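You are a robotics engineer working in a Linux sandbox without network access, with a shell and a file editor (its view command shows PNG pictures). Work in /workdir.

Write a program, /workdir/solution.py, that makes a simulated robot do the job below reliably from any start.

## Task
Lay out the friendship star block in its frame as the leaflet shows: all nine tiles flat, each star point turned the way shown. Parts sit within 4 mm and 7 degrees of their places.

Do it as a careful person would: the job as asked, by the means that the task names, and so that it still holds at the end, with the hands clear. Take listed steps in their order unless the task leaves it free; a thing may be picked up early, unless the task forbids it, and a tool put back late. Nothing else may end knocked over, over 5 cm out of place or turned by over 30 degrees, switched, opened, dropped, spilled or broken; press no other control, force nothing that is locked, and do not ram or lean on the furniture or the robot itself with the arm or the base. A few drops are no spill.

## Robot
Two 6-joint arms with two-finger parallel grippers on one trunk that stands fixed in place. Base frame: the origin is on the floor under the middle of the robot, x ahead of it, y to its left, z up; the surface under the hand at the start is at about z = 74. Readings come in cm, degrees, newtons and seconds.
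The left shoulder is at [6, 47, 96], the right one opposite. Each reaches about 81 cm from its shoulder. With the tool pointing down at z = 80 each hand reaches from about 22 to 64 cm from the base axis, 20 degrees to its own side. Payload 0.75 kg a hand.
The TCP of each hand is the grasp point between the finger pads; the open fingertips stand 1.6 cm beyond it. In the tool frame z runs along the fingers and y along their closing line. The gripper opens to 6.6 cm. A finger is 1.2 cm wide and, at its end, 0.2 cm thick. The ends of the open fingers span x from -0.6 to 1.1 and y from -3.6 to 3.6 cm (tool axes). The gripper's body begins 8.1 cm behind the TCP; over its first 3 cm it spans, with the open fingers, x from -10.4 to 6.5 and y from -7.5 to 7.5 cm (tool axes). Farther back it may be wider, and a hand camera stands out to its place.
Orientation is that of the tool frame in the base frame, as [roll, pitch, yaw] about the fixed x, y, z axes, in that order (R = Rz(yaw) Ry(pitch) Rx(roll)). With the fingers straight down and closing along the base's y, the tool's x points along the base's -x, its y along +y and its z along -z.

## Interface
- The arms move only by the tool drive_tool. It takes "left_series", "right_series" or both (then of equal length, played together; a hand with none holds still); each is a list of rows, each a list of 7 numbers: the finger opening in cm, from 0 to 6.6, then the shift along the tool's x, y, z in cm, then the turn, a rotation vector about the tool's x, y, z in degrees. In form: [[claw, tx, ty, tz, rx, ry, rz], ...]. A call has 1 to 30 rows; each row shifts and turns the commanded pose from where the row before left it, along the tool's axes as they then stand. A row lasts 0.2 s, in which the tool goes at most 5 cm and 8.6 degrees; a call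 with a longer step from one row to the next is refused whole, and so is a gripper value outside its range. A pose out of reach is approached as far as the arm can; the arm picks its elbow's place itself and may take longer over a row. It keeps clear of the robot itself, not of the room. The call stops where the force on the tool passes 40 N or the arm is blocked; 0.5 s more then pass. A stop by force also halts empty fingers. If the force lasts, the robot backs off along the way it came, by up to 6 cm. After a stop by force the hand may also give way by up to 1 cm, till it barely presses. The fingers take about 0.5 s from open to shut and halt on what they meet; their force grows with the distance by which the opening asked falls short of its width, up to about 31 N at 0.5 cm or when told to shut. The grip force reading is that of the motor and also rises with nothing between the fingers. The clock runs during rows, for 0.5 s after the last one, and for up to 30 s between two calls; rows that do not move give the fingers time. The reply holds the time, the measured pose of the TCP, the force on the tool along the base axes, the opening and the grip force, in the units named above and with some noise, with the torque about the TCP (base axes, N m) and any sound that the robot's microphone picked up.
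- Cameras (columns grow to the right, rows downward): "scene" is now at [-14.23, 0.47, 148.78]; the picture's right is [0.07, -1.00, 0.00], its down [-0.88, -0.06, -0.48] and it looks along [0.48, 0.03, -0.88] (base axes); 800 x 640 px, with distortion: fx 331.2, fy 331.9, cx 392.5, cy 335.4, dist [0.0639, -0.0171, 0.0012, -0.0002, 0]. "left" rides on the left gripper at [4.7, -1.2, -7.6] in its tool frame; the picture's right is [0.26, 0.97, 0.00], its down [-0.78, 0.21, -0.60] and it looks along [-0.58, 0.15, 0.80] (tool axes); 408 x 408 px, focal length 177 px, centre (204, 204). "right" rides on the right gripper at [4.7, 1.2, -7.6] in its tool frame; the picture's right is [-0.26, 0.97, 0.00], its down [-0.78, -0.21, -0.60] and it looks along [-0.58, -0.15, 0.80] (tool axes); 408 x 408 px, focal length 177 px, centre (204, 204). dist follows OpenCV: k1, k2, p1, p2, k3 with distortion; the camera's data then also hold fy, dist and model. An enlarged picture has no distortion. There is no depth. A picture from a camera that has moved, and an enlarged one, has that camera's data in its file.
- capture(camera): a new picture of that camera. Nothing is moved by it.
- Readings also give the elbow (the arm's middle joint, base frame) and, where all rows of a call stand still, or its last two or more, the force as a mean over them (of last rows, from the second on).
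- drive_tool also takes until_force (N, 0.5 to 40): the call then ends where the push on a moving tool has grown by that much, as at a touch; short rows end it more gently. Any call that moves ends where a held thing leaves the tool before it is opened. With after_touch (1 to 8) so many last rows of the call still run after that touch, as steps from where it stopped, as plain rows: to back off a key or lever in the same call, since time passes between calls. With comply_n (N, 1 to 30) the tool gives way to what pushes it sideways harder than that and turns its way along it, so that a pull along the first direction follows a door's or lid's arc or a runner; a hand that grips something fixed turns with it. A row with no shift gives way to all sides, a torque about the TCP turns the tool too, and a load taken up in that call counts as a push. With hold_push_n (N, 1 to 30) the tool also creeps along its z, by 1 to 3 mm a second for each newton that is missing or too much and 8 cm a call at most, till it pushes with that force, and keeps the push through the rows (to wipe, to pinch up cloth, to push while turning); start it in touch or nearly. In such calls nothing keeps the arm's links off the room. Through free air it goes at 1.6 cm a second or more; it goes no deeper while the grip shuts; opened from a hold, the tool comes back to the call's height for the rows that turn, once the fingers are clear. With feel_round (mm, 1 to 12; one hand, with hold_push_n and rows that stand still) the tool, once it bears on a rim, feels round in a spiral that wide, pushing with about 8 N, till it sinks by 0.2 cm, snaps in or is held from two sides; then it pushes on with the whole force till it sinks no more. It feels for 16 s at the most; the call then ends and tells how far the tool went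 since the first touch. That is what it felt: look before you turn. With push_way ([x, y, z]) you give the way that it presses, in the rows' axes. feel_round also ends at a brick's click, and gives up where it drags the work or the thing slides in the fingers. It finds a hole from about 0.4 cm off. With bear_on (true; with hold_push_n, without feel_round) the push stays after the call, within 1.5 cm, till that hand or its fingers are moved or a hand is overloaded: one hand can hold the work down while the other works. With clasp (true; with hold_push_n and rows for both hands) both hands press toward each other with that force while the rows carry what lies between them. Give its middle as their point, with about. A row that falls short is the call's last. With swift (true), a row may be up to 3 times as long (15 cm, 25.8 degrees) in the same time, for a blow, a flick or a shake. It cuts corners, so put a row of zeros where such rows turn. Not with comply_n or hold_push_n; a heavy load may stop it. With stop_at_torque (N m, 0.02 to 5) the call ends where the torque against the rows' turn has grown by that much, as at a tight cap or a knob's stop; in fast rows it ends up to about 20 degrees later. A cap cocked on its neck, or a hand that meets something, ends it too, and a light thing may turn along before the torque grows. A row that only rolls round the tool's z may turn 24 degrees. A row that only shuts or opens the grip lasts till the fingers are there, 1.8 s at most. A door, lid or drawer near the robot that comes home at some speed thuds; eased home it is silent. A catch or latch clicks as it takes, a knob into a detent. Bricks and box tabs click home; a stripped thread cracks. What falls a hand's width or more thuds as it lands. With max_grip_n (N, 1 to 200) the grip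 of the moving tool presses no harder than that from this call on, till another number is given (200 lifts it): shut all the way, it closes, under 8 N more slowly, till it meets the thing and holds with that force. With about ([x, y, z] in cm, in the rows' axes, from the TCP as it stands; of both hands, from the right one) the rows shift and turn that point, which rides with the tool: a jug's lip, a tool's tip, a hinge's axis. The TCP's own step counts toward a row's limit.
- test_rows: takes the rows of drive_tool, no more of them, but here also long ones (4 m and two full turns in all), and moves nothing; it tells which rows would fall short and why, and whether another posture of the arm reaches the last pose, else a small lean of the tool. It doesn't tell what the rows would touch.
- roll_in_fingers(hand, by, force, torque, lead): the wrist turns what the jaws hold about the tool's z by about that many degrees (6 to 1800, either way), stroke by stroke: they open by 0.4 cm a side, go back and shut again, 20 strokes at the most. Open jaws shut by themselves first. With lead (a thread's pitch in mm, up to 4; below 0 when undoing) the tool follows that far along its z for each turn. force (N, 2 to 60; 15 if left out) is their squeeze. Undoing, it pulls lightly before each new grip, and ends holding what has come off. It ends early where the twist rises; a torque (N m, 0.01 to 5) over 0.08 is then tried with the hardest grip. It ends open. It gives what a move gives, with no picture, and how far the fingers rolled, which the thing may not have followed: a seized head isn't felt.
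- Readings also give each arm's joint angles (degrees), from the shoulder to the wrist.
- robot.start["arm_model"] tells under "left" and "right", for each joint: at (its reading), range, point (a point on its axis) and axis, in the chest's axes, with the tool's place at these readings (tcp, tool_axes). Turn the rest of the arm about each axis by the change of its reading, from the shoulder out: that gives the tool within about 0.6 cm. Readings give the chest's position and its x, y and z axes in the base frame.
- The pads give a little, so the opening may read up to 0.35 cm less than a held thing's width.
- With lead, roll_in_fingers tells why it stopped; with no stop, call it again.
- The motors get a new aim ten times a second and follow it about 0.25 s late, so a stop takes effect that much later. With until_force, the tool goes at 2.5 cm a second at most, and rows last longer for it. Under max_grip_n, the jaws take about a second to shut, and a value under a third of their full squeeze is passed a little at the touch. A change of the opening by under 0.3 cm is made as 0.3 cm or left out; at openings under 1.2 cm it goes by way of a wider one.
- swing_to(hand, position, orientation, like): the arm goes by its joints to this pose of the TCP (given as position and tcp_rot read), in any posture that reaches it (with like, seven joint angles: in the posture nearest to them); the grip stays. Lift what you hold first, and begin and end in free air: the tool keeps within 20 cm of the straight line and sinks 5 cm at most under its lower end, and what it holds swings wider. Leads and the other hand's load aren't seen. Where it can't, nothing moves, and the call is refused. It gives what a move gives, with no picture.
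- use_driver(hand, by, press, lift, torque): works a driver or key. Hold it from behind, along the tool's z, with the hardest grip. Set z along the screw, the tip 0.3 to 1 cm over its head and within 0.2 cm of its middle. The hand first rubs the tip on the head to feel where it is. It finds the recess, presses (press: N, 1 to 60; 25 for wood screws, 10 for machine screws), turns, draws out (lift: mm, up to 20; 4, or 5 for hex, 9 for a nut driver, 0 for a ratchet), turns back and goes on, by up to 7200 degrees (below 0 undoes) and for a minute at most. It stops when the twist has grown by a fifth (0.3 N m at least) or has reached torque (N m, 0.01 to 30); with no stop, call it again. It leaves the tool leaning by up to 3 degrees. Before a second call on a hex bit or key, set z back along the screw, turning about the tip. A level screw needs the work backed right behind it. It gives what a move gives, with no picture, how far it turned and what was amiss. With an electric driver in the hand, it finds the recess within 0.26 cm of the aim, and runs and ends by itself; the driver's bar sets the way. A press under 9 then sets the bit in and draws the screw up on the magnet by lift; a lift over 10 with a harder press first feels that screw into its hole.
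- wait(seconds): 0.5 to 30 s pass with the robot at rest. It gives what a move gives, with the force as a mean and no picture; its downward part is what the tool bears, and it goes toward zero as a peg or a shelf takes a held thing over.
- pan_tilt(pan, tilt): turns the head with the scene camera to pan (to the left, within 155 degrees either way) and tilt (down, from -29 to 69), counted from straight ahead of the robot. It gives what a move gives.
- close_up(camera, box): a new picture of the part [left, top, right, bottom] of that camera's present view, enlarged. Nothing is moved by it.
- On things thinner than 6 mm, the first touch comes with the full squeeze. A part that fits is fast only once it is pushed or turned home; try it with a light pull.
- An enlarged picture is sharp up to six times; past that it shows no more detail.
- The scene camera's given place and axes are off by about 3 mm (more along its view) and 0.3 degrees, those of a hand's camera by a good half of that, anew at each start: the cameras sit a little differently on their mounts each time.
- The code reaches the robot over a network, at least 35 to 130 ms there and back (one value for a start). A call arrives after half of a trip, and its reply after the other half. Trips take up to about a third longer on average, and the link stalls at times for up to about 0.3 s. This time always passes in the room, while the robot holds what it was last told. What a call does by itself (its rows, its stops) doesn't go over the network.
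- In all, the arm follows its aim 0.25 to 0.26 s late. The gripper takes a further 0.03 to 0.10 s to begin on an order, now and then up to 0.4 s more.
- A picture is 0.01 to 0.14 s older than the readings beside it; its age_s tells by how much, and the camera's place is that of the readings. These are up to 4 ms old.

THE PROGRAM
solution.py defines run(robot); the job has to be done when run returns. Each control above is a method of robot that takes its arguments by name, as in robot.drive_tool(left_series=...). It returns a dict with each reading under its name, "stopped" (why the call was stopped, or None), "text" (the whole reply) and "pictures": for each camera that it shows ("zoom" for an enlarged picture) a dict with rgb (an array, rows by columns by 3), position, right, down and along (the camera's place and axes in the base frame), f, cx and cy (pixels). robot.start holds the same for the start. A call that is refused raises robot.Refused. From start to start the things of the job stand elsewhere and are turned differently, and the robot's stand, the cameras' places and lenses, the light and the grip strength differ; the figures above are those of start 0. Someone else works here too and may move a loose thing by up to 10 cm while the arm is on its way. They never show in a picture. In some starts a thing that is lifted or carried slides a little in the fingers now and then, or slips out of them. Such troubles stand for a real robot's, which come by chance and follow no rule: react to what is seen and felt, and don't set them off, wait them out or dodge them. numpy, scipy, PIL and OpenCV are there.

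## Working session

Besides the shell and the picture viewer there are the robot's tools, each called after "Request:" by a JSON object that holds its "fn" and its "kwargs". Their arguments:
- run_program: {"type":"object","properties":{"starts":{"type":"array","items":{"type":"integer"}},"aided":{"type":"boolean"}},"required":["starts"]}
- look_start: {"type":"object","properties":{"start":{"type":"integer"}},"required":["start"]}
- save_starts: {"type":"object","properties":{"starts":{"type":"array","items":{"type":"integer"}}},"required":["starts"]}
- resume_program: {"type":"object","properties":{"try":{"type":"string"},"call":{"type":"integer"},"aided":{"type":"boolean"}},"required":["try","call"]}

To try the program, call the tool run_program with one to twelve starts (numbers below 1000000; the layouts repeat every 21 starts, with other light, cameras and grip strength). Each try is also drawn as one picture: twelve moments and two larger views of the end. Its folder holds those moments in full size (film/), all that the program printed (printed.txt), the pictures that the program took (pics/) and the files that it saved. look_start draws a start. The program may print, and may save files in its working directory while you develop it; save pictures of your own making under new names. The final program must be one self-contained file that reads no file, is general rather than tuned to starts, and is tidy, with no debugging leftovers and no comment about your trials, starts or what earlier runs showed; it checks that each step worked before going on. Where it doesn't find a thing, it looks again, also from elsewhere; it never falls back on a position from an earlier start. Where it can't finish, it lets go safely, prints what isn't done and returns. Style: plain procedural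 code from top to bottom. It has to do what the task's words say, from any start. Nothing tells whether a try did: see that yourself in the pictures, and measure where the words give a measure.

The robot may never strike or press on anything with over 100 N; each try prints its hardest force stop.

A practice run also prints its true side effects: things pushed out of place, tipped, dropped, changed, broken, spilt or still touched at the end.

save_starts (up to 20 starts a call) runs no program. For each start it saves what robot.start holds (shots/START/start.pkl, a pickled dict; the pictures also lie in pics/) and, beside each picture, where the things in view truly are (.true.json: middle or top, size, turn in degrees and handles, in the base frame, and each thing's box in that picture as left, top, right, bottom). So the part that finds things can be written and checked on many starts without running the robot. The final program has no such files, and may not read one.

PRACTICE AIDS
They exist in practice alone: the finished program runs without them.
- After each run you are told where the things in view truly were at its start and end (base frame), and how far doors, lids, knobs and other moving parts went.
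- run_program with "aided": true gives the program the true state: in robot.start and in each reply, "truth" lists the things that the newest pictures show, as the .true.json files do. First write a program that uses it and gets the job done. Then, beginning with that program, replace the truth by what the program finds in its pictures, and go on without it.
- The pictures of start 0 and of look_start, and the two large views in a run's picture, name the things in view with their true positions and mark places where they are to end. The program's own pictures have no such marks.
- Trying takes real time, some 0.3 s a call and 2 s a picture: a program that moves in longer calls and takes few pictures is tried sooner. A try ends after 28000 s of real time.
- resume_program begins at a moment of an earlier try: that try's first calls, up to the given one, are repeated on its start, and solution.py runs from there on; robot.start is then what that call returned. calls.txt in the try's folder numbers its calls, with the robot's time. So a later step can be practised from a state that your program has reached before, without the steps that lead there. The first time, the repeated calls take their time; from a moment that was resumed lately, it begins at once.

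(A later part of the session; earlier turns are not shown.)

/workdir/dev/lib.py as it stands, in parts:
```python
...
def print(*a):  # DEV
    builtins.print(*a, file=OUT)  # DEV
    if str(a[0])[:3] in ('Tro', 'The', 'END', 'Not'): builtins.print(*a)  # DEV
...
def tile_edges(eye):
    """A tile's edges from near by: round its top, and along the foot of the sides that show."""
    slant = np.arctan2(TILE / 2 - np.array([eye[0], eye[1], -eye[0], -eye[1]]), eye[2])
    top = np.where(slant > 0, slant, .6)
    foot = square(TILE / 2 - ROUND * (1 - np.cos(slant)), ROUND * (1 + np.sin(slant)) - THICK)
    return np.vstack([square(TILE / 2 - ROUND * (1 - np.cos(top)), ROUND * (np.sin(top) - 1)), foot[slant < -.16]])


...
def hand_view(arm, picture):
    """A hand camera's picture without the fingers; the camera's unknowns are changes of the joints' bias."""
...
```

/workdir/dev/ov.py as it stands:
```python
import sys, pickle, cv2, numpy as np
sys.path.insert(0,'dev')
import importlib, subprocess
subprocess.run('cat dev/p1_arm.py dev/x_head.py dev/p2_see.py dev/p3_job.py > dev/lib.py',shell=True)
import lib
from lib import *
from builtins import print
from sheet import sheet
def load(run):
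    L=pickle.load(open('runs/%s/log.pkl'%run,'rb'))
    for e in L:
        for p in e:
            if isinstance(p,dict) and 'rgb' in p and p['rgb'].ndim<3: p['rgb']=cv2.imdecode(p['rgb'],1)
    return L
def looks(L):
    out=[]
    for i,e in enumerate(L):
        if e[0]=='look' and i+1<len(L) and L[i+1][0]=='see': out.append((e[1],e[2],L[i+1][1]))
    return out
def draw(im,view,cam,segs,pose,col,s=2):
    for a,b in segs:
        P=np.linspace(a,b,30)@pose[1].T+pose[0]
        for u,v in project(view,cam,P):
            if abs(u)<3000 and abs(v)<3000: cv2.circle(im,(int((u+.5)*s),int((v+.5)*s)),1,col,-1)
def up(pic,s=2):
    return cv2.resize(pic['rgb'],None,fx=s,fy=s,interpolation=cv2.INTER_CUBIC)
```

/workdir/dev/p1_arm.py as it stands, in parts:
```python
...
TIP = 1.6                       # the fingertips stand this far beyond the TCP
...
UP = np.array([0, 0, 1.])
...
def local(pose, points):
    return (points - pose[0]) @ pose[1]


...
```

Request:
{"fn": "run_program", "kwargs": {"starts": [15,17,9,16,1,2,3,4,5,6,7,8], "aided": true}}

```text
start 15: the program ran to its end; ended at 629 s after 416 calls; force stops 0; side effects: none; picture: runs/013_start15/film.png
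truly, at the start (base frame, cm): block frame middle [60.7, -4.6, 74.8], turned 91.0 degrees; corner tile middle [67.5, 12.3, 74.8], turned 103.0 degrees; star point tile middle [44.5, -18.5, 74.8], turned -1.0 degrees; corner tile middle [50.9, -33.1, 74.8], turned 61.0 degrees; star point tile middle [51.2, 24.1, 74.8], turned -43.0 degrees; centre tile middle [35.3, -6.1, 74.8], turned 74.0 degrees; star point tile middle [29.5, -34.7, 74.8], turned 78.0 degrees; corner tile middle [61.0, -26.7, 74.8], turned -20.0 degrees; star point tile middle [44.0, 34.5, 74.8], turned 76.0 degrees; corner tile middle [64.5, 25.3, 74.8], turned 120.0 degrees
truly, at the end (base frame, cm): block frame middle [60.4, -3.7, 74.8], turned 92.0 degrees; corner tile middle [55.4, -9.1, 75.6], turned 2.0 degrees; star point tile middle [65.3, -3.6, 75.6], turned -88.0 degrees; corner tile middle [65.1, 1.5, 75.6], turned 2.0 degrees; star point tile middle [60.0, 1.3, 75.6], turned 2.0 degrees; centre tile middle [60.2, -3.9, 75.6], turned 2.0 degrees; star point tile middle [60.5, -8.9, 75.6], turned -178.0 degrees; corner tile middle [65.5, -8.7, 75.6], turned 2.0 degrees; star point tile middle [55.2, -4.1, 75.6], turned 92.0 degrees; corner tile middle [55.0, 1.0, 75.6], turned 2.0 degrees
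Trouble: the hand does not come down where it should
Trouble: a move was stopped: stopped in row 3 (right hand): the held thing left the tool; the commanded pose is now the measured one
Trouble: a move was stopped: stopped in row 11 (right hand): the held thing left the tool; the commanded pose is now the measured one
Trouble: a move was stopped: stopped in row 5 (right hand): the held thing left the tool; the commanded pose is now the measured one
The block is laid: all nine tiles lie flat in the frame as the leaflet shows.
END laid 9

start 17: the program ran to its end; ended at 178 s after 107 calls; force stops 0; side effects: none; picture: runs/013_start17/film.png
truly, at the start (base frame, cm): block frame middle [57.9, -14.8, 74.8], turned 88.0 degrees; corner tile middle [33.2, 11.2, 74.8], turned 123.0 degrees; star point tile middle [33.2, -29.2, 74.8], turned 33.0 degrees; corner tile middle [56.6, -39.6, 74.8], turned 40.0 degrees; star point tile middle [40.1, -8.9, 74.8], turned -104.0 degrees; centre tile middle [47.0, 26.7, 74.8], turned -16.0 degrees; star point tile middle [43.6, -35.1, 74.8], turned 119.0 degrees; corner tile middle [47.7, -48.3, 74.8], turned 141.0 degrees; star point tile middle [56.1, 15.1, 74.8], turned 59.0 degrees; corner tile middle [67.3, 10.5, 74.8], turned 14.0 degrees
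truly, at the end (base frame, cm): block frame middle [47.4, -20.0, 74.8], turned 87.0 degrees; corner tile middle [33.2, 11.2, 74.8], turned 123.0 degrees; star point tile middle [29.2, -28.7, 74.8], turned 38.0 degrees; corner tile middle [56.6, -39.6, 74.8], turned 40.0 degrees; star point tile middle [35.0, -1.9, 74.8], turned -95.0 degrees; centre tile middle [47.0, 26.7, 74.8], turned -16.0 degrees; star point tile middle [43.6, -35.1, 74.8], turned 119.0 degrees; corner tile middle [47.7, -48.3, 74.8], turned 141.0 degrees; star point tile middle [53.1, 16.3, 74.8], turned 58.0 degrees; corner tile middle [70.9, 8.5, 74.8], turned 14.0 degrees
Trouble: the fingers missed the corner
Trouble: the fingers missed the corner
Trouble: a corner tile cannot be gripped
Trouble: a corner tile cannot be gripped
Trouble: a corner tile cannot be gripped
Trouble: a corner tile cannot be gripped
Trouble: a corner tile cannot be gripped
Trouble: a corner tile cannot be gripped
Trouble: a corner tile cannot be gripped
Trouble: a corner tile cannot be gripped
Trouble: a corner tile cannot be gripped
Trouble: a corner tile cannot be gripped
Trouble: a corner tile cannot be gripped
Not done: 9 of the nine tiles are not in their places.
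END laid 0

start 9: the program ran to its end; ended at 546 s after 356 calls; force stops 0; side effects: none; picture: runs/013_start9/film.png
truly, at the start (base frame, cm): block frame middle [43.3, -1.6, 74.8], turned -178.0 degrees; corner tile middle [53.1, 25.2, 74.8], turned 78.0 degrees; star point tile middle [33.1, -20.8, 74.8], turned -157.0 degrees; corner tile middle [67.1, -29.1, 74.8], turned 180.0 degrees; star point tile middle [70.5, 23.0, 74.8], turned -56.0 degrees; centre tile middle [60.1, 10.3, 74.8], turned -109.0 degrees; star point tile middle [44.2, -34.3, 74.8], turned 91.0 degrees; corner tile middle [58.2, -18.7, 74.8], turned -152.0 degrees; star point tile middle [36.6, 19.1, 74.8], turned -109.0 degrees; corner tile middle [61.7, -1.0, 74.8], turned -139.0 degrees
truly, at the end (base frame, cm): block frame middle [40.7, -1.9, 74.8], turned -176.0 degrees; corner tile middle [35.3, 2.7, 75.6], turned 5.0 degrees; star point tile middle [41.1, -7.1, 75.6], turned -176.0 degrees; corner tile middle [36.0, -7.4, 75.6], turned -175.0 degrees; star point tile middle [35.7, -2.3, 75.6], turned 95.0 degrees; centre tile middle [40.8, -2.1, 75.6], turned -176.0 degrees; star point tile middle [45.9, -1.7, 75.6], turned -86.0 degrees; corner tile middle [46.2, -6.8, 75.6], turned -176.0 degrees; star point tile middle [40.5, 3.0, 75.6], turned 4.0 degrees; corner tile middle [45.6, 3.3, 75.6], turned -176.0 degrees
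The block is laid: all nine tiles lie flat in the frame as the leaflet shows.
END laid 9

start 16: the program ran to its end; ended at 541 s after 335 calls; force stops 0; side effects: none; picture: runs/013_start16/film.png
truly, at the start (base frame, cm): block frame middle [50.7, -4.5, 74.8], turned -13.0 degrees; corner tile middle [59.7, 25.8, 74.8], turned 168.0 degrees; star point tile middle [36.7, -27.7, 74.8], turned -157.0 degrees; corner tile middle [52.9, -26.8, 74.8], turned -90.0 degrees; star point tile middle [40.9, 14.6, 74.8], turned -159.0 degrees; centre tile middle [49.9, 20.1, 74.8], turned -43.0 degrees; star point tile middle [62.4, -24.9, 74.8], turned 87.0 degrees; corner tile middle [45.6, -36.8, 74.8], turned -40.0 degrees; star point tile middle [51.1, 33.7, 74.8], turned -78.0 degrees; corner tile middle [71.1, 24.6, 74.8], turned -71.0 degrees
truly, at the end (base frame, cm): block frame middle [50.1, -4.1, 74.8], turned -10.0 degrees; corner tile middle [44.3, -8.3, 75.6], turned 80.0 degrees; star point tile middle [49.3, -9.2, 75.6], turned 170.0 degrees; corner tile middle [54.3, -10.1, 75.6], turned -100.0 degrees; star point tile middle [51.0, 0.8, 75.6], turned -10.0 degrees; centre tile middle [50.2, -4.2, 75.6], turned 170.0 degrees; star point tile middle [55.2, -5.2, 75.6], turned -100.0 degrees; corner tile middle [56.0, -0.1, 75.6], turned -100.0 degrees; star point tile middle [45.2, -3.3, 75.6], turned 80.0 degrees; corner tile middle [45.9, 1.7, 75.6], turned 170.0 degrees
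The block is laid: all nine tiles lie flat in the frame as the leaflet shows.
END laid 9

start 1: the program ran to its end; ended at 816 s after 555 calls; force stops 0; side effects: none; picture: runs/013_start1/film.png
truly, at the start (base frame, cm): block frame middle [45.8, -5.2, 74.8], turned 78.0 degrees; corner tile middle [65.2, 10.9, 74.8], turned -113.0 degrees; star point tile middle [46.1, -28.6, 74.8], turned 47.0 degrees; corner tile middle [41.3, -37.5, 74.8], turned 74.0 degrees; star point tile middle [70.5, 23.9, 74.8], turned -18.0 degrees; centre tile middle [62.6, -14.3, 74.8], turned 88.0 degrees; star point tile middle [58.0, -29.3, 74.8], turned -106.0 degrees; corner tile middle [60.3, -37.0, 74.8], turned -99.0 degrees; star point tile middle [61.3, 23.1, 74.8], turned 89.0 degrees; corner tile middle [39.3, 28.0, 74.8], turned 97.0 degrees
truly, at the end (base frame, cm): block frame middle [41.1, -12.5, 74.8], turned 80.0 degrees; corner tile middle [35.3, -16.4, 75.6], turned 171.0 degrees; star point tile middle [40.4, -17.4, 75.6], turned 170.0 degrees; corner tile middle [47.1, -8.3, 75.6], turned 80.0 degrees; star point tile middle [32.4, -3.5, 76.4], turned -177.0 degrees; centre tile middle [41.2, -12.4, 75.6], turned 80.0 degrees; star point tile middle [46.3, -13.3, 75.6], turned -100.0 degrees; corner tile middle [45.4, -18.4, 75.6], turned -100.0 degrees; star point tile middle [41.8, -7.3, 75.6], turned -10.0 degrees; corner tile middle [39.3, 28.0, 74.8], turned 97.0 degrees
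Trouble: the point is not where it was seen
Trouble: a move was stopped: stopped in row 8 (right hand): the held thing left the tool; the commanded pose is now the measured one
Trouble: a move was stopped: stopped in row 9 (right hand): the held thing left the tool; the commanded pose is now the measured one
Trouble: the frame or the held tile is not seen as expected
Trouble: the frame or the held tile is not seen as expected
Trouble: a move was stopped: stopped in row 8 (right hand): the held thing left the tool; the commanded pose is now the measured one
Trouble: the frame or the held tile is not seen as expected
Trouble: the frame or the held tile is not seen as expected
Trouble: the frame or the held tile is not seen as expected
Trouble: the frame or the held tile is not seen as expected
Trouble: the frame or the held tile is not seen as expected
Trouble: the frame or the held tile is not seen as expected
Trouble: a move was stopped: stopped in row 17 (right hand): the held thing left the tool; the commanded pose is now the measured one
Not done: 2 of the nine tiles are not in their places.
END laid 7

start 2: the program ran to its end; ended at 510 s after 340 calls; force stops 0; side effects: none; picture: runs/013_start2/film.png
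truly, at the start (base frame, cm): block frame middle [46.9, -9.8, 74.8], turned 95.0 degrees; corner tile middle [53.9, 31.2, 74.8], turned 13.0 degrees; star point tile middle [64.1, -11.1, 74.8], turned 154.0 degrees; corner tile middle [60.7, -30.6, 74.8], turned -145.0 degrees; star point tile middle [64.0, 16.4, 74.8], turned 47.0 degrees; centre tile middle [54.8, 7.7, 74.8], turned -82.0 degrees; star point tile middle [48.1, -29.1, 74.8], turned 93.0 degrees; corner tile middle [44.8, -41.6, 74.8], turned 26.0 degrees; star point tile middle [34.9, 18.3, 74.8], turned 14.0 degrees; corner tile middle [44.0, 32.3, 74.8], turned -70.0 degrees
truly, at the end (base frame, cm): block frame middle [47.6, -9.9, 74.8], turned 95.0 degrees; corner tile middle [42.0, -5.4, 75.6], turned -85.0 degrees; star point tile middle [52.7, -9.6, 75.6], turned -85.0 degrees; corner tile middle [53.1, -14.7, 75.6], turned -175.0 degrees; star point tile middle [42.5, -10.4, 75.6], turned 95.0 degrees; centre tile middle [47.6, -10.0, 75.6], turned -175.0 degrees; star point tile middle [48.0, -15.1, 75.6], turned -175.0 degrees; corner tile middle [52.2, -4.4, 75.6], turned 5.0 degrees; star point tile middle [47.1, -4.9, 75.6], turned 5.0 degrees; corner tile middle [42.9, -15.5, 75.6], turned -175.0 degrees
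The block is laid: all nine tiles lie flat in the frame as the leaflet shows.
END laid 9

start 3: the program ran to its end; ended at 512 s after 332 calls; force stops 0; side effects: none; picture: runs/013_start3/film.png
truly, at the start (base frame, cm): block frame middle [47.8, -4.5, 74.8], turned -89.0 degrees; corner tile middle [49.0, 14.6, 74.8], turned 80.0 degrees; star point tile middle [37.3, -25.0, 74.8], turned -168.0 degrees; corner tile middle [34.3, -36.0, 74.8], turned -66.0 degrees; star point tile middle [55.5, 23.1, 74.8], turned -4.0 degrees; centre tile middle [28.7, 25.3, 74.8], turned 99.0 degrees; star point tile middle [52.9, -34.0, 74.8], turned -1.0 degrees; corner tile middle [60.7, -28.0, 74.8], turned 48.0 degrees; star point tile middle [39.4, 21.6, 74.8], turned 0.0 degrees; corner tile middle [65.1, 27.9, 74.8], turned -19.0 degrees
truly, at the end (base frame, cm): block frame middle [46.9, -4.1, 74.8], turned -88.0 degrees; corner tile middle [41.9, -9.5, 75.6], turned 2.0 degrees; star point tile middle [47.0, -9.3, 75.6], turned -178.0 degrees; corner tile middle [51.7, 1.1, 75.6], turned -88.0 degrees; star point tile middle [41.8, -4.4, 75.6], turned 92.0 degrees; centre tile middle [46.9, -4.2, 75.6], turned 2.0 degrees; star point tile middle [52.0, -4.0, 75.6], turned -88.0 degrees; corner tile middle [52.1, -9.1, 75.6], turned 2.0 degrees; star point tile middle [46.6, 0.9, 75.6], turned 3.0 degrees; corner tile middle [41.5, 0.7, 75.6], turned -88.0 degrees
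The block is laid: all nine tiles lie flat in the frame as the leaflet shows.
END laid 9

start 4: the program ran to its end; ended at 539 s after 350 calls; force stops 0; side effects: none; picture: runs/013_start4/film.png
truly, at the start (base frame, cm): block frame middle [55.8, -2.2, 74.8], turned 177.0 degrees; corner tile middle [48.6, 14.9, 74.8], turned 169.0 degrees; star point tile middle [37.8, -24.5, 74.8], turned -165.0 degrees; corner tile middle [54.5, -22.0, 74.8], turned -176.0 degrees; star point tile middle [57.9, 27.4, 74.8], turned 99.0 degrees; centre tile middle [60.9, 15.6, 74.8], turned 97.0 degrees; star point tile middle [60.3, -43.3, 74.8], turned 123.0 degrees; corner tile middle [55.4, -31.5, 74.8], turned -121.0 degrees; star point tile middle [36.9, 27.3, 74.8], turned -167.0 degrees; corner tile middle [44.9, 26.1, 74.8], turned 5.0 degrees
truly, at the end (base frame, cm): block frame middle [55.3, -1.2, 74.8], turned 178.0 degrees; corner tile middle [49.9, -6.2, 75.6], turned 88.0 degrees; star point tile middle [55.0, -6.4, 75.6], turned 178.0 degrees; corner tile middle [60.5, 3.6, 75.6], turned 178.0 degrees; star point tile middle [50.2, -1.1, 75.6], turned 88.0 degrees; centre tile middle [55.3, -1.3, 75.6], turned -2.0 degrees; star point tile middle [60.4, -1.5, 75.6], turned -92.0 degrees; corner tile middle [60.1, -6.6, 75.6], turned 178.0 degrees; star point tile middle [55.4, 3.8, 75.6], turned -2.0 degrees; corner tile middle [50.3, 4.0, 75.6], turned -92.0 degrees
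The block is laid: all nine tiles lie flat in the frame as the leaflet shows.
END laid 9

start 5: the program ran to its end; ended at 517 s after 338 calls; force stops 0; side effects: none; picture: runs/013_start5/film.png
truly, at the start (base frame, cm): block frame middle [56.0, 1.1, 74.8], turned -97.0 degrees; corner tile middle [57.0, 33.3, 74.8], turned 173.0 degrees; star point tile middle [55.2, -17.0, 74.8], turned 159.0 degrees; corner tile middle [58.8, -28.2, 74.8], turned 157.0 degrees; star point tile middle [53.4, 24.1, 74.8], turned 128.0 degrees; centre tile middle [39.4, 25.7, 74.8], turned -113.0 degrees; star point tile middle [44.6, -25.4, 74.8], turned 96.0 degrees; corner tile middle [68.1, -22.3, 74.8], turned 1.0 degrees; star point tile middle [68.7, 30.6, 74.8], turned -20.0 degrees; corner tile middle [35.8, 37.6, 74.8], turned 144.0 degrees
truly, at the end (base frame, cm): block frame middle [56.6, 7.5, 74.8], turned -99.0 degrees; corner tile middle [62.3, 11.9, 75.6], turned 171.0 degrees; star point tile middle [55.8, 2.5, 75.6], turned 171.0 degrees; corner tile middle [52.3, 13.4, 75.6], turned -99.0 degrees; star point tile middle [57.3, 12.6, 75.6], turned -9.0 degrees; centre tile middle [56.5, 7.6, 75.6], turned -9.0 degrees; star point tile middle [51.5, 8.4, 75.6], turned 81.0 degrees; corner tile middle [50.7, 3.3, 75.6], turned 81.0 degrees; star point tile middle [61.6, 6.8, 75.6], turned -99.0 degrees; corner tile middle [60.8, 1.7, 75.6], turned 171.0 degrees
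Trouble: the frame is not where it was seen
The block is laid: all nine tiles lie flat in the frame as the leaflet shows.
END laid 9

start 6: the program ran to its end; ended at 710 s after 461 calls; force stops 0; side effects: none; picture: runs/013_start6/film.png
truly, at the start (base frame, cm): block frame middle [59.3, -6.3, 74.8], turned 89.0 degrees; corner tile middle [67.1, 26.8, 74.8], turned 132.0 degrees; star point tile middle [36.6, 1.9, 74.8], turned -29.0 degrees; corner tile middle [39.2, -12.9, 74.8], turned 117.0 degrees; star point tile middle [58.6, 12.7, 74.8], turned 15.0 degrees; centre tile middle [39.5, 13.1, 74.8], turned 116.0 degrees; star point tile middle [41.7, -23.7, 74.8], turned 13.0 degrees; corner tile middle [50.5, -41.4, 74.8], turned -141.0 degrees; star point tile middle [39.5, 22.4, 74.8], turned -77.0 degrees; corner tile middle [53.7, 23.6, 74.8], turned -22.0 degrees
truly, at the end (base frame, cm): block frame middle [59.0, -4.8, 74.8], turned 92.0 degrees; corner tile middle [53.6, 0.0, 75.6], turned 2.0 degrees; star point tile middle [64.1, -4.7, 75.6], turned -88.0 degrees; corner tile middle [64.2, -9.8, 75.6], turned 92.0 degrees; star point tile middle [58.7, 0.2, 75.6], turned 2.0 degrees; centre tile middle [59.0, -4.9, 75.6], turned 2.0 degrees; star point tile middle [59.1, -10.0, 75.6], turned -178.0 degrees; corner tile middle [63.8, 0.4, 75.6], turned -178.0 degrees; star point tile middle [53.9, -5.1, 75.6], turned 92.0 degrees; corner tile middle [54.0, -10.2, 75.6], turned -88.0 degrees
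Trouble: the point is not where it was seen
Trouble: a move was stopped: stopped in row 9 (right hand): the held thing left the tool; the commanded pose is now the measured one
Trouble: a move was stopped: stopped in row 25 (right hand): the held thing left the tool; the commanded pose is now the measured one
Trouble: the hand does not come down where it should
The block is laid: all nine tiles lie flat in the frame as the leaflet shows.
END laid 9

start 7: the program ran to its end; ended at 586 s after 388 calls; force stops 0; side effects: none; picture: runs/013_start7/film.png
truly, at the start (base frame, cm): block frame middle [35.7, -7.1, 74.8], turned 89.0 degrees; corner tile middle [30.7, 22.3, 74.8], turned -119.0 degrees; star point tile middle [63.1, 6.5, 74.8], turned 130.0 degrees; corner tile middle [72.2, -34.4, 74.8], turned 95.0 degrees; star point tile middle [52.7, -17.8, 74.8], turned 43.0 degrees; centre tile middle [61.9, -11.0, 74.8], turned 121.0 degrees; star point tile middle [31.2, -25.8, 74.8], turned -103.0 degrees; corner tile middle [53.5, -27.3, 74.8], turned -142.0 degrees; star point tile middle [45.3, 24.6, 74.8], turned -147.0 degrees; corner tile middle [54.5, 10.3, 74.8], turned -110.0 degrees
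truly, at the end (base frame, cm): block frame middle [36.6, -7.1, 74.8], turned 92.0 degrees; corner tile middle [31.8, -12.5, 75.6], turned -178.0 degrees; star point tile middle [31.7, -7.4, 75.6], turned 92.0 degrees; corner tile middle [42.0, -12.2, 75.6], turned 92.0 degrees; star point tile middle [41.8, -7.1, 75.6], turned -88.0 degrees; centre tile middle [36.7, -7.3, 75.6], turned 92.0 degrees; star point tile middle [36.9, -12.3, 75.6], turned -178.0 degrees; corner tile middle [41.6, -2.0, 75.6], turned -178.0 degrees; star point tile middle [36.5, -2.1, 75.6], turned 3.0 degrees; corner tile middle [31.4, -2.3, 75.6], turned -177.0 degrees
Trouble: a move was stopped: stopped in row 6 (right hand): the held thing left the tool; the commanded pose is now the measured one
Trouble: the hand does not come down where it should
The block is laid: all nine tiles lie flat in the frame as the leaflet shows.
END laid 9

start 8: the program ran to its end; ended at 564 s after 384 calls; force stops 0; side effects: none; picture: runs/013_start8/film.png
truly, at the start (base frame, cm): block frame middle [40.9, -6.8, 74.8], turned -12.0 degrees; corner tile middle [62.7, 24.7, 74.8], turned 117.0 degrees; star point tile middle [66.3, -39.5, 74.8], turned -89.0 degrees; corner tile middle [55.5, -34.4, 74.8], turned 167.0 degrees; star point tile middle [27.1, 9.8, 74.8], turned 89.0 degrees; centre tile middle [42.2, 12.4, 74.8], turned -91.0 degrees; star point tile middle [27.0, -29.7, 74.8], turned 103.0 degrees; corner tile middle [58.5, -23.0, 74.8], turned 80.0 degrees; star point tile middle [49.1, 23.0, 74.8], turned 12.0 degrees; corner tile middle [59.9, 9.6, 74.8], turned -26.0 degrees; star block leaflet middle [80.7, -9.4, 87.3], turned -88.0 degrees
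truly, at the end (base frame, cm): block frame middle [40.9, -7.1, 74.8], turned -8.0 degrees; corner tile middle [36.5, -1.5, 75.6], turned -8.0 degrees; star point tile middle [46.0, -8.0, 75.6], turned -98.0 degrees; corner tile middle [46.7, -2.9, 75.6], turned 172.0 degrees; star point tile middle [41.7, -2.2, 75.6], turned -8.0 degrees; centre tile middle [41.0, -7.3, 75.6], turned 172.0 degrees; star point tile middle [40.2, -12.3, 75.6], turned 172.0 degrees; corner tile middle [45.3, -13.1, 75.6], turned 82.0 degrees; star point tile middle [35.8, -6.5, 75.6], turned 82.0 degrees; corner tile middle [35.2, -11.6, 75.6], turned -98.0 degrees
Trouble: the hand does not come down where it should
The block is laid: all nine tiles lie flat in the frame as the leaflet shows.
END laid 9
```

```bash
cd /workdir && head -60 runs/013_start17/log.txt | cut -c1-230 | grep -v "^calib\|^star"
```

```text
survey [0. 0.] [ 57.72 -14.66] -2.0 9 
shift right point [39.72 -8.77 75.6 ] to [35.  -2.  75.6] cost 0.1
   see point True [1.   0.94 1.   1.  ] [ 0.06 -0.28  0.  ] 0.0 bias [0.04 0.1  0.03 0.17 0.12 0.11]
   lower 0 [-0.01 -0.03  0.09] trim 0.07
   grip 4.97 [0.11 0.02 0.08]
survey [ 0.03 -0.14] [ 57.74 -14.8 ] -2.0 9 
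shift right point [ 32.87 -29.24  75.6 ] to [ 29.  -29.   75.6] cost 0.0
   see point True [0.78 1.   0.94 1.  ] [ 0.02 -0.08  0.  ] -0.3 bias [ 0.06  0.1   0.04  0.08  0.31 -0.16]
   lower 0 [ 0.06 -0.02 -0.01] trim -0.09
   grip 4.97 [ 0.02 -0.04 -0.05]
survey [ 0.04 -0.18] [ 57.75 -14.84] -2.0 9 
pull [ 57.75 -14.84  74.  ] [ 47. -20.  74.] [ 0.25 -9.19  0.92]
   see frame True [1.   0.   0.   0.91 0.66 0.   0.   1.  ] [ 0.16 -0.08  0.  ] 0.3 bias [ 0.14  0.15  0.1  -0.81 -0.57  0.62]
   lower 0 [-0.14 -0.1  -0.05] trim 0.05
   grip 2.81 [-0.17 -0.06 -0.11]
survey [ 0.12 -0.22] [ 47.32 -20.04] -3.4 9 
shift left point [55.9  15.16 75.6 ] to [53.  16.  75.6] cost 0.3
   see point True [1.   0.94 1.   0.39 0.39] [ 0.02 -0.21 -0.  ] -0.1 bias [-0.05 -0.15 -0.03 -0.68  1.23  0.2 ]
   lower 0 [ 0.02 -0.08  0.27] trim 0.32
   lower 1 [-0.34  0.17 -0.34] trim 0.10
   lower 2 [ 0.08 -0.    0.1 ] trim 0.34
   grip 4.98 [ 0.01  0.06 -0.01]
survey [ 0.13 -0.33] [ 47.31 -20.16] -3.4 9 
shift left corner [67.12 10.44 75.6 ] to [58.  26.  75.6] cost 4.5
   see corner True [1.   1.   0.72 1.   0.39] [-0.46  0.36  0.  ] -0.2 bias [ 0.03 -0.08  0.02 -1.37  1.57  0.98]
   lower 0 [-0.06  0.03 -0.03] trim 0.02
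   grip 0.0 [ 0.03  0.09 -0.  ]
Trouble: the fingers missed the corner
survey [-0.1  -0.15] [ 47.09 -20.03] -3.4 9 
shift left corner [69.18 10.24 75.6 ] to [58.  26.  75.6] cost 4.4
   see corner True [1.   1.   0.11 1.   1.  ] [-0.29 -0.12  0.  ] -0.5 bias [-0.24  0.05  0.08 -0.03  2.72  0.35]
   lower 0 [-0.07  0.19 -0.  ] trim -0.05
   grip 0.0 [-0.04 -0.08  0.08]
Trouble: the fingers missed the corner
survey [-0.25 -0.21] [ 46.94 -20.07] -3.4 9 
Trouble: a corner tile cannot be gripped
survey [-0.25 -0.21] [ 46.94 -20.07] -3.4 9 
Trouble: a corner tile cannot be gripped
survey [-0.25 -0.21] [ 46.94 -20.07] -3.4 9 
Trouble: a corner tile cannot be gripped
survey [-0.25 -0.21] [ 46.94 -20.07] -3.4 9 
Trouble: a corner tile cannot be gripped
survey [-0.25 -0.21] [ 46.94 -20.07] -3.4 9 
Trouble: a corner tile cannot be gripped
survey [-0.25 -0.21] [ 46.94 -20.07] -3.4 9 
Trouble: a corner tile cannot be gripped
survey [-0.25 -0.21] [ 46.94 -20.07] -3.4 9 
Trouble: a corner tile cannot be gripped
survey [-0.25 -0.21] [ 46.94 -20.07] -3.4 9 
Trouble: a corner tile cannot be gripped
survey [-0.25 -0.21] [ 46.94 -20.07] -3.4 9 
Trouble: a corner tile cannot be gripped
survey [-0.25 -0.21] [ 46.94 -20.06] -3.4 9 
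Trouble: a corner tile cannot be gripped
survey [-0.25 -0.21] [ 46.94 -20.07] -3.4 9 
Trouble: a corner tile cannot be gripped
Not done: 9 of the nine tiles are not in their places.
```

```bash
cd /workdir && grep -n -B7 "^Trouble" runs/013_start1/log.txt | grep -v survey | cut -c1-230
```

```text
20-   grip 4.95 [ 0.08  0.11 -0.01]
22-shift left point [61.25 23.3  75.6 ] to [58.  26.  75.6] cost 0.7
23-   see point False [0.72 0.5  0.44 0.5  0.67] [ 1.98 -0.49  0.  ] -0.0 bias [ 0.12 -0.27  0.07  0.15  1.4  -0.33]
24-   see point False [0.31 0.17 0.61 0.56 0.17] [ 0.89 -1.95  0.  ] 0.0 bias [-0.18 -0.19  0.1  -1.56  1.43  0.22]
25-   see point False [0.28 0.56 0.78 0.44 0.72] [ 3.28 -0.57  0.  ] -0.1 bias [ 0.18 -0.35  0.18  0.86  2.56 -0.41]
26-   see point False [0.67 0.28 0.22 0.61 0.44] [ 2.07 -0.32  0.  ] -0.1 bias [ 0.13 -0.15  0.13  0.29  1.48 -0.33]
27:Trouble: the point is not where it was seen
--
43-   grip 4.95 [ 0.07  0.19 -0.04]
45-lay [0 0] corner [ 60.19 -36.75  75.6 ] entry [-0.6 -0.6] False
46-   see corner True [0.94 1.   1.   1.   0.  ] [0.34 0.12 0.  ] 0.6 bias [ 0.04 -0.26  0.02  1.27 -0.91  3.03]
47-   lower 0 [-0.23 -0.06 -0.45] trim -0.22
48-   lower 1 [0.08 0.06 0.04] trim 0.02
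49-   grip 4.95 [-0.01  0.04 -0.05]
50:Trouble: a move was stopped: stopped in row 8 (right hand): the held thing left the tool; the commanded pose is now the measured one
--
94-   see frame True [0.92 1.   0.   0.48 0.   0.9  0.   0.  ] [-0.08 -0.07  0.  ] 0.1 bias [-0.01 -0.19 -0.13  0.51 -1.02  3.52]
95-   slid [-0.46 -0.1 ] height 1.20 depth 0.57 tilt [ 0.3  -0.38  0.35]
97-lay [1 0] point [ 33.9  -29.42  75.6 ] entry [-1.28 -0.6 ] False
98-   see point True [0.83 0.72 0.94 0.94] [-0.1  -0.15  0.  ] 0.6 bias [-0.03 -0.09 -0.03  0.52 -1.04  3.64]
99-   lower 0 [-0.01  0.01  0.03] trim -0.05
100-   grip 4.95 [ 0.06  0.03 -0.03]
101:Trouble: a move was stopped: stopped in row 9 (right hand): the held thing left the tool; the commanded pose is now the measured one
--
157-   lower 0 [ 0.07 -0.08  0.02] trim 0.10
158-   grip 4.95 [0.13 0.03 0.04]
159-   held [0.4  0.89 0.   1.   0.44] [ 0.33 -0.01 -0.47] [-0.02 -0.01  0.04] [ 0.   -0.03 -0.01] 4.95
160-   held [0.6  0.89 0.   1.   0.83] [ 0.32 -0.01 -0.44] [-0.04 -0.01  0.07] [ 0.01 -0.08 -0.02] 4.95
161-   see frame True [1.  1.  1.  1.  0.  0.6 1.  0. ] [0.27 0.01 0.  ] 0.2 bias [ 0.02 -0.27 -0.11  0.61 -0.96  3.7 ]
162-   lower 0 [-0.15  0.04  0.08] trim -0.02
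163-   held [0.4  0.94 0.   1.   0.17] [ 0.32 -0.02 -0.46] [ 0.   -0.01 -0.02] [ 0.01 -0.01 -0.  ] 4.95
164:Trouble: the frame or the held tile is not seen as expected
--
167-   see corner True [0.89 1.   0.83 0.89] [0.33 0.04 0.  ] -0.1 bias [ 0.03 -0.24 -0.05  0.61 -0.95  3.61]
168-   lower 0 [-0.05  0.1   0.02] trim -0.10
169-   grip 4.95 [-0.07  0.08 -0.07]
170-   held [0.11 0.94 0.   1.   0.83] [ 0.3  -0.01 -0.63] [-0.   -0.01 -0.01] [-0.   -0.3   0.01] 4.95
171-   see frame True [1.   1.   1.   0.9  0.   0.66 1.   0.12] [ 0.13  0.07 -0.  ] 0.2 bias [ 0.01 -0.29 -0.09  0.63 -1.03  3.66]
172-   lower 0 [-0.08 -0.04  0.03] trim -0.07
173-   held [0.11 1.   0.   1.   0.39] [ 0.31 -0.02 -0.65] [ 0.   -0.01 -0.02] [ 0.01 -0.03 -0.01] 4.95
174:Trouble: the frame or the held tile is not seen as expected
175:Trouble: a move was stopped: stopped in row 8 (right hand): the held thing left the tool; the commanded pose is now the measured one
--
178-   see corner True [1.   0.72 0.78 0.83] [0.24 0.   0.  ] 0.0 bias [ 0.01 -0.26 -0.06  0.64 -1.02  3.57]
179-   lower 0 [-0.09 -0.12 -0.03] trim -0.01
180-   grip 4.95 [ 0.06 -0.04 -0.03]
181-   held [0.11 0.94 0.17 0.94 0.72] [ 0.12 -0.01 -0.62] [-0.13 -0.01 -0.04] [ 0.01 -0.31 -0.01] 4.95
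182-   see frame True [1.   1.   1.   0.91 0.   0.72 1.   0.18] [-0.02  0.07 -0.  ] 0.3 bias [-0.02 -0.28 -0.09  0.71 -1.09  3.67]
183-   lower 0 [-0.06 -0.08  0.05] trim 0.04
184-   held [0.44 1.   0.   1.   0.17] [ 0.14 -0.01 -0.69] [ 0.02 -0.01 -0.07] [ 0.01 -0.19 -0.02] 4.95
185:Trouble: the frame or the held tile is not seen as expected
--
188-   see corner True [0.78 1.   0.78 0.72] [0.03 0.02 0.  ] 0.3 bias [-0.04 -0.21 -0.02  0.72 -1.08  3.66]
189-   lower 0 [ 0.   -0.06  0.  ] trim -0.07
190-   grip 4.95 [ 0.   -0.1  -0.04]
191-   held [0.44 1.   0.17 1.   0.78] [ 0.19 -0.01 -0.55] [ 0.03 -0.01  0.05] [ 0.01 -0.17 -0.01] 4.95
192-   see frame True [0.28 0.96 0.97 0.97 0.   0.72 0.98 0.18] [-0.11  0.06 -0.  ] 0.1 bias [-0.07 -0.28 -0.1   0.76 -1.19  3.67]
193-   lower 0 [-0.09  0.    0.  ] trim -0.05
194-   held [0.11 0.94 0.   1.   0.11] [ 0.2  -0.02 -0.61] [ 0.01 -0.01 -0.06] [ 0.01 -0.09 -0.02] 4.95
195:Trouble: the frame or the held tile is not seen as expected
--
199-   lower 0 [ 0.06 -0.06  0.08] trim -0.04
200-   grip 4.95 [ 0.1  -0.03  0.06]
201-   held [0.  1.  0.  1.  0.5] [ 0.24 -0.01 -0.54] [-0.03 -0.01 -0.05] [ 0.  -0.3 -0. ] 4.95
202-   held [0.67 0.83 0.   1.   1.  ] [ 0.25 -0.01 -0.6 ] [-0.03 -0.01 -0.11] [ 0.   -0.41  0.  ] 4.95
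203-   see frame True [0.69 1.   1.   1.   0.   0.72 0.78 0.  ] [0.   0.21 0.  ] 0.4 bias [-0.1  -0.24 -0.08  0.76 -1.27  3.64]
204-   lower 0 [-0.11 -0.02  0.02] trim -0.02
205-   held [0.11 1.   0.   1.   0.28] [ 0.25 -0.02 -0.61] [ 0.01 -0.01 -0.02] [ 0.01 -0.08 -0.01] 4.95
206:Trouble: the frame or the held tile is not seen as expected
--
210-   lower 0 [-0.03  0.08  0.06] trim -0.04
211-   grip 4.95 [-0.    0.03 -0.02]
212-   held [0.   1.   0.   1.   0.33] [ 0.31 -0.   -0.55] [ 0.03 -0.    0.02] [ 0.01 -0.16 -0.01] 4.95
213-   held [0.67 0.72 0.   1.   1.  ] [ 0.31 -0.01 -0.61] [ 0.03 -0.01 -0.04] [ 0.   -0.31  0.  ] 4.95
214-   see frame True [0.17 1.   1.   1.   0.   0.72 1.   0.  ] [-0.04  0.19  0.  ] 0.2 bias [-0.12 -0.23 -0.09  0.72 -1.41  3.51]
215-   lower 0 [-0.01  0.01 -0.04] trim -0.03
216-   held [0.   1.   0.   1.   0.11] [ 0.31 -0.02 -0.61] [ 0.   -0.01 -0.01] [ 0.01 -0.01 -0.02] 4.95
217:Trouble: the frame or the held tile is not seen as expected
--
221-   lower 0 [ 0.1  -0.02  0.07] trim -0.06
222-   grip 4.95 [ 0.07 -0.02  0.02]
223-   held [0.22 1.   0.   1.   0.39] [ 0.29 -0.01 -0.55] [ 0.02 -0.01 -0.02] [ 0.01 -0.21 -0.02] 4.95
224-   held [0.56 0.89 0.   1.   0.83] [ 0.29 -0.01 -0.58] [ 0.02 -0.01 -0.05] [ 0.01 -0.3  -0.01] 4.95
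225-   see frame True [0.38 1.   1.   0.96 0.   0.72 1.   0.  ] [-0.04  0.19  0.  ] 0.2 bias [-0.15 -0.18 -0.08  0.73 -1.64  3.51]
226-   lower 0 [-0.07 -0.02  0.01] trim -0.02
227-   held [0.11 1.   0.   1.   0.11] [ 0.3  -0.02 -0.61] [ 0.01 -0.01 -0.03] [ 0.01 -0.06 -0.02] 4.95
228:Trouble: the frame or the held tile is not seen as expected
--
232-   lower 0 [ 0.04 -0.04 -0.03] trim -0.13
233-   grip 4.95 [ 0.04 -0.04 -0.05]
234-   held [0.22 1.   0.   1.   0.17] [ 0.28 -0.01 -0.57] [ 0.06 -0.01  0.03] [ 0.01 -0.09 -0.02] 4.95
235-   held [0.89 0.89 0.   1.   0.94] [ 0.28 -0.01 -0.63] [ 0.06 -0.01 -0.02] [-0.  -0.3  0. ] 4.95
236-   see frame True [0.11 1.   1.   1.   0.   0.72 0.86 0.  ] [-0.01  0.31  0.  ] 0.2 bias [-0.17 -0.19 -0.08  0.72 -1.75  3.39]
237-   lower 0 [-0.02 -0.08 -0.04] trim -0.14
238-   held [0.22 1.   0.   1.   0.11] [ 0.29 -0.01 -0.62] [ 0.01 -0.01  0.  ] [ 0.01  0.07 -0.02] 4.95
239:Trouble: the frame or the held tile is not seen as expected
--
255-   grip 4.95 [ 0.1   0.15 -0.02]
257-lay [2 1] point [28.55  4.91 75.6 ] entry [-1.07 -1.07] True
258-   see point True [0.83 0.94 0.94 0.5 ] [ 0.04  0.17 -0.  ] -0.1 bias [-0.18 -0.25 -0.13  0.84 -1.41  3.21]
259-   lower 0 [-0.1  -0.22 -0.14] trim 0.03
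260-   lower 1 [0.14 0.07 0.15] trim 0.14
261-   grip 4.95 [ 0.02 -0.03  0.12]
262:Trouble: a move was stopped: stopped in row 17 (right hand): the held thing left the tool; the commanded pose is now the measured one
```

```bash
cd /workdir && cat dev/sheet.py; cat > dev/t20.py <<'EOF'
from ov import *
L=load(sys.argv[1])
ls=[e for e in L if e[0]=='look']
print(len(ls))
idx=[int(a) for a in sys.argv[2:]]
ims=[]
for i in idx:
    arm,pic=ls[i][1],ls[i][2]
    im=up(pic)
    if arm['held'] is not None:
        view=hand_view(dict(arm),pic)
        camera = arm['mount'][0] - TIP * UP, arm['mount'][1]
        eye=local(arm['held'],camera[0])
        draw(im,view,camera,tile_edges(eye),arm['held'],(255,0,0))
    cv2.putText(im,str(i),(10,30),0,1,(255,0,0),2)
    ims.append(im)
while len(ims)%2: ims.append(ims[0]*0)
cv2.imwrite('/tmp/a.png',np.vstack([np.hstack(ims[k:k+2]) for k in range(0,len(ims),2)])[:,:,::-1])
EOF
python dev/t20.py 013_start1 -6 -5 -4 -3; ls runs/013_start17/pics | head -50; cat runs/013_start17/calls.txt | sed -n 55,85p | cut -c1-200
```

```text
import numpy as np, cv2
def sheet(ims, name, cols=4, w=408, labels=None):
    out=[]
    for i,im in enumerate(ims):
        im=np.ascontiguousarray(im); h=int(round(im.shape[0]*w/im.shape[1]))
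        im=cv2.resize(im,(w,h),interpolation=cv2.INTER_AREA if w<im.shape[1] else cv2.INTER_CUBIC)
        if labels: cv2.putText(im,str(labels[i]),(4,16),0,.5,(255,255,0),1,cv2.LINE_AA)
        out.append(im)
    H=max(i.shape[0] for i in out); out=[np.pad(i,((0,H-i.shape[0]),(0,0),(0,0))) for i in out]
    while len(out)%cols: out.append(out[0]*0)
    cv2.imwrite(name,np.vstack([np.hstack(out[i:i+cols]) for i in range(0,len(out),cols)])[...,::-1])
73
000_left.json
000_left.png
000_right.json
000_right.png
000_scene.json
000_scene.png
005_scene.json
005_scene.png
006_zoom.json
006_zoom.png
007_zoom.json
007_zoom.png
008_zoom.json
008_zoom.png
011_right.json
011_right.png
025_zoom.json
025_zoom.png
026_zoom.json
026_zoom.png
029_right.json
029_right.png
042_zoom.json
042_zoom.png
043_zoom.json
043_zoom.png
046_right.json
046_right.png
057_zoom.json
057_zoom.png
058_zoom.json
058_zoom.png
062_left.json
062_left.png
080_zoom.json
080_zoom.png
081_zoom.json
081_zoom.png
084_left.json
084_left.png
094_zoom.json
094_zoom.png
095_zoom.json
095_zoom.png
098_left.json
098_left.png
107_zoom.json
107_zoom.png
108_zoom.json
108_zoom.png
55 88.6 s drive_tool
56 89.9 s drive_tool
57 91.3 s drive_tool
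58 92.6 s drive_tool
59 93.8 s drive_tool
60 95.5 s drive_tool
61 96.9 s drive_tool
62 98.6 s drive_tool
63 101.8 s drive_tool
64 102.0 s close_up
65 102.8 s close_up
66 109.0 s drive_tool
67 109.2 s capture
68 110.1 s drive_tool
69 111.2 s drive_tool
70 112.4 s drive_tool
71 114.0 s drive_tool
72 115.3 s drive_tool
73 117.0 s drive_tool
74 122.0 s drive_tool
75 122.2 s close_up
76 123.0 s close_up
77 129.4 s drive_tool
78 129.6 s capture
79 130.7 s drive_tool
80 132.0 s drive_tool
81 133.2 s drive_tool
82 134.9 s drive_tool
83 136.4 s drive_tool
84 137.8 s drive_tool
85 142.3 s drive_tool
```

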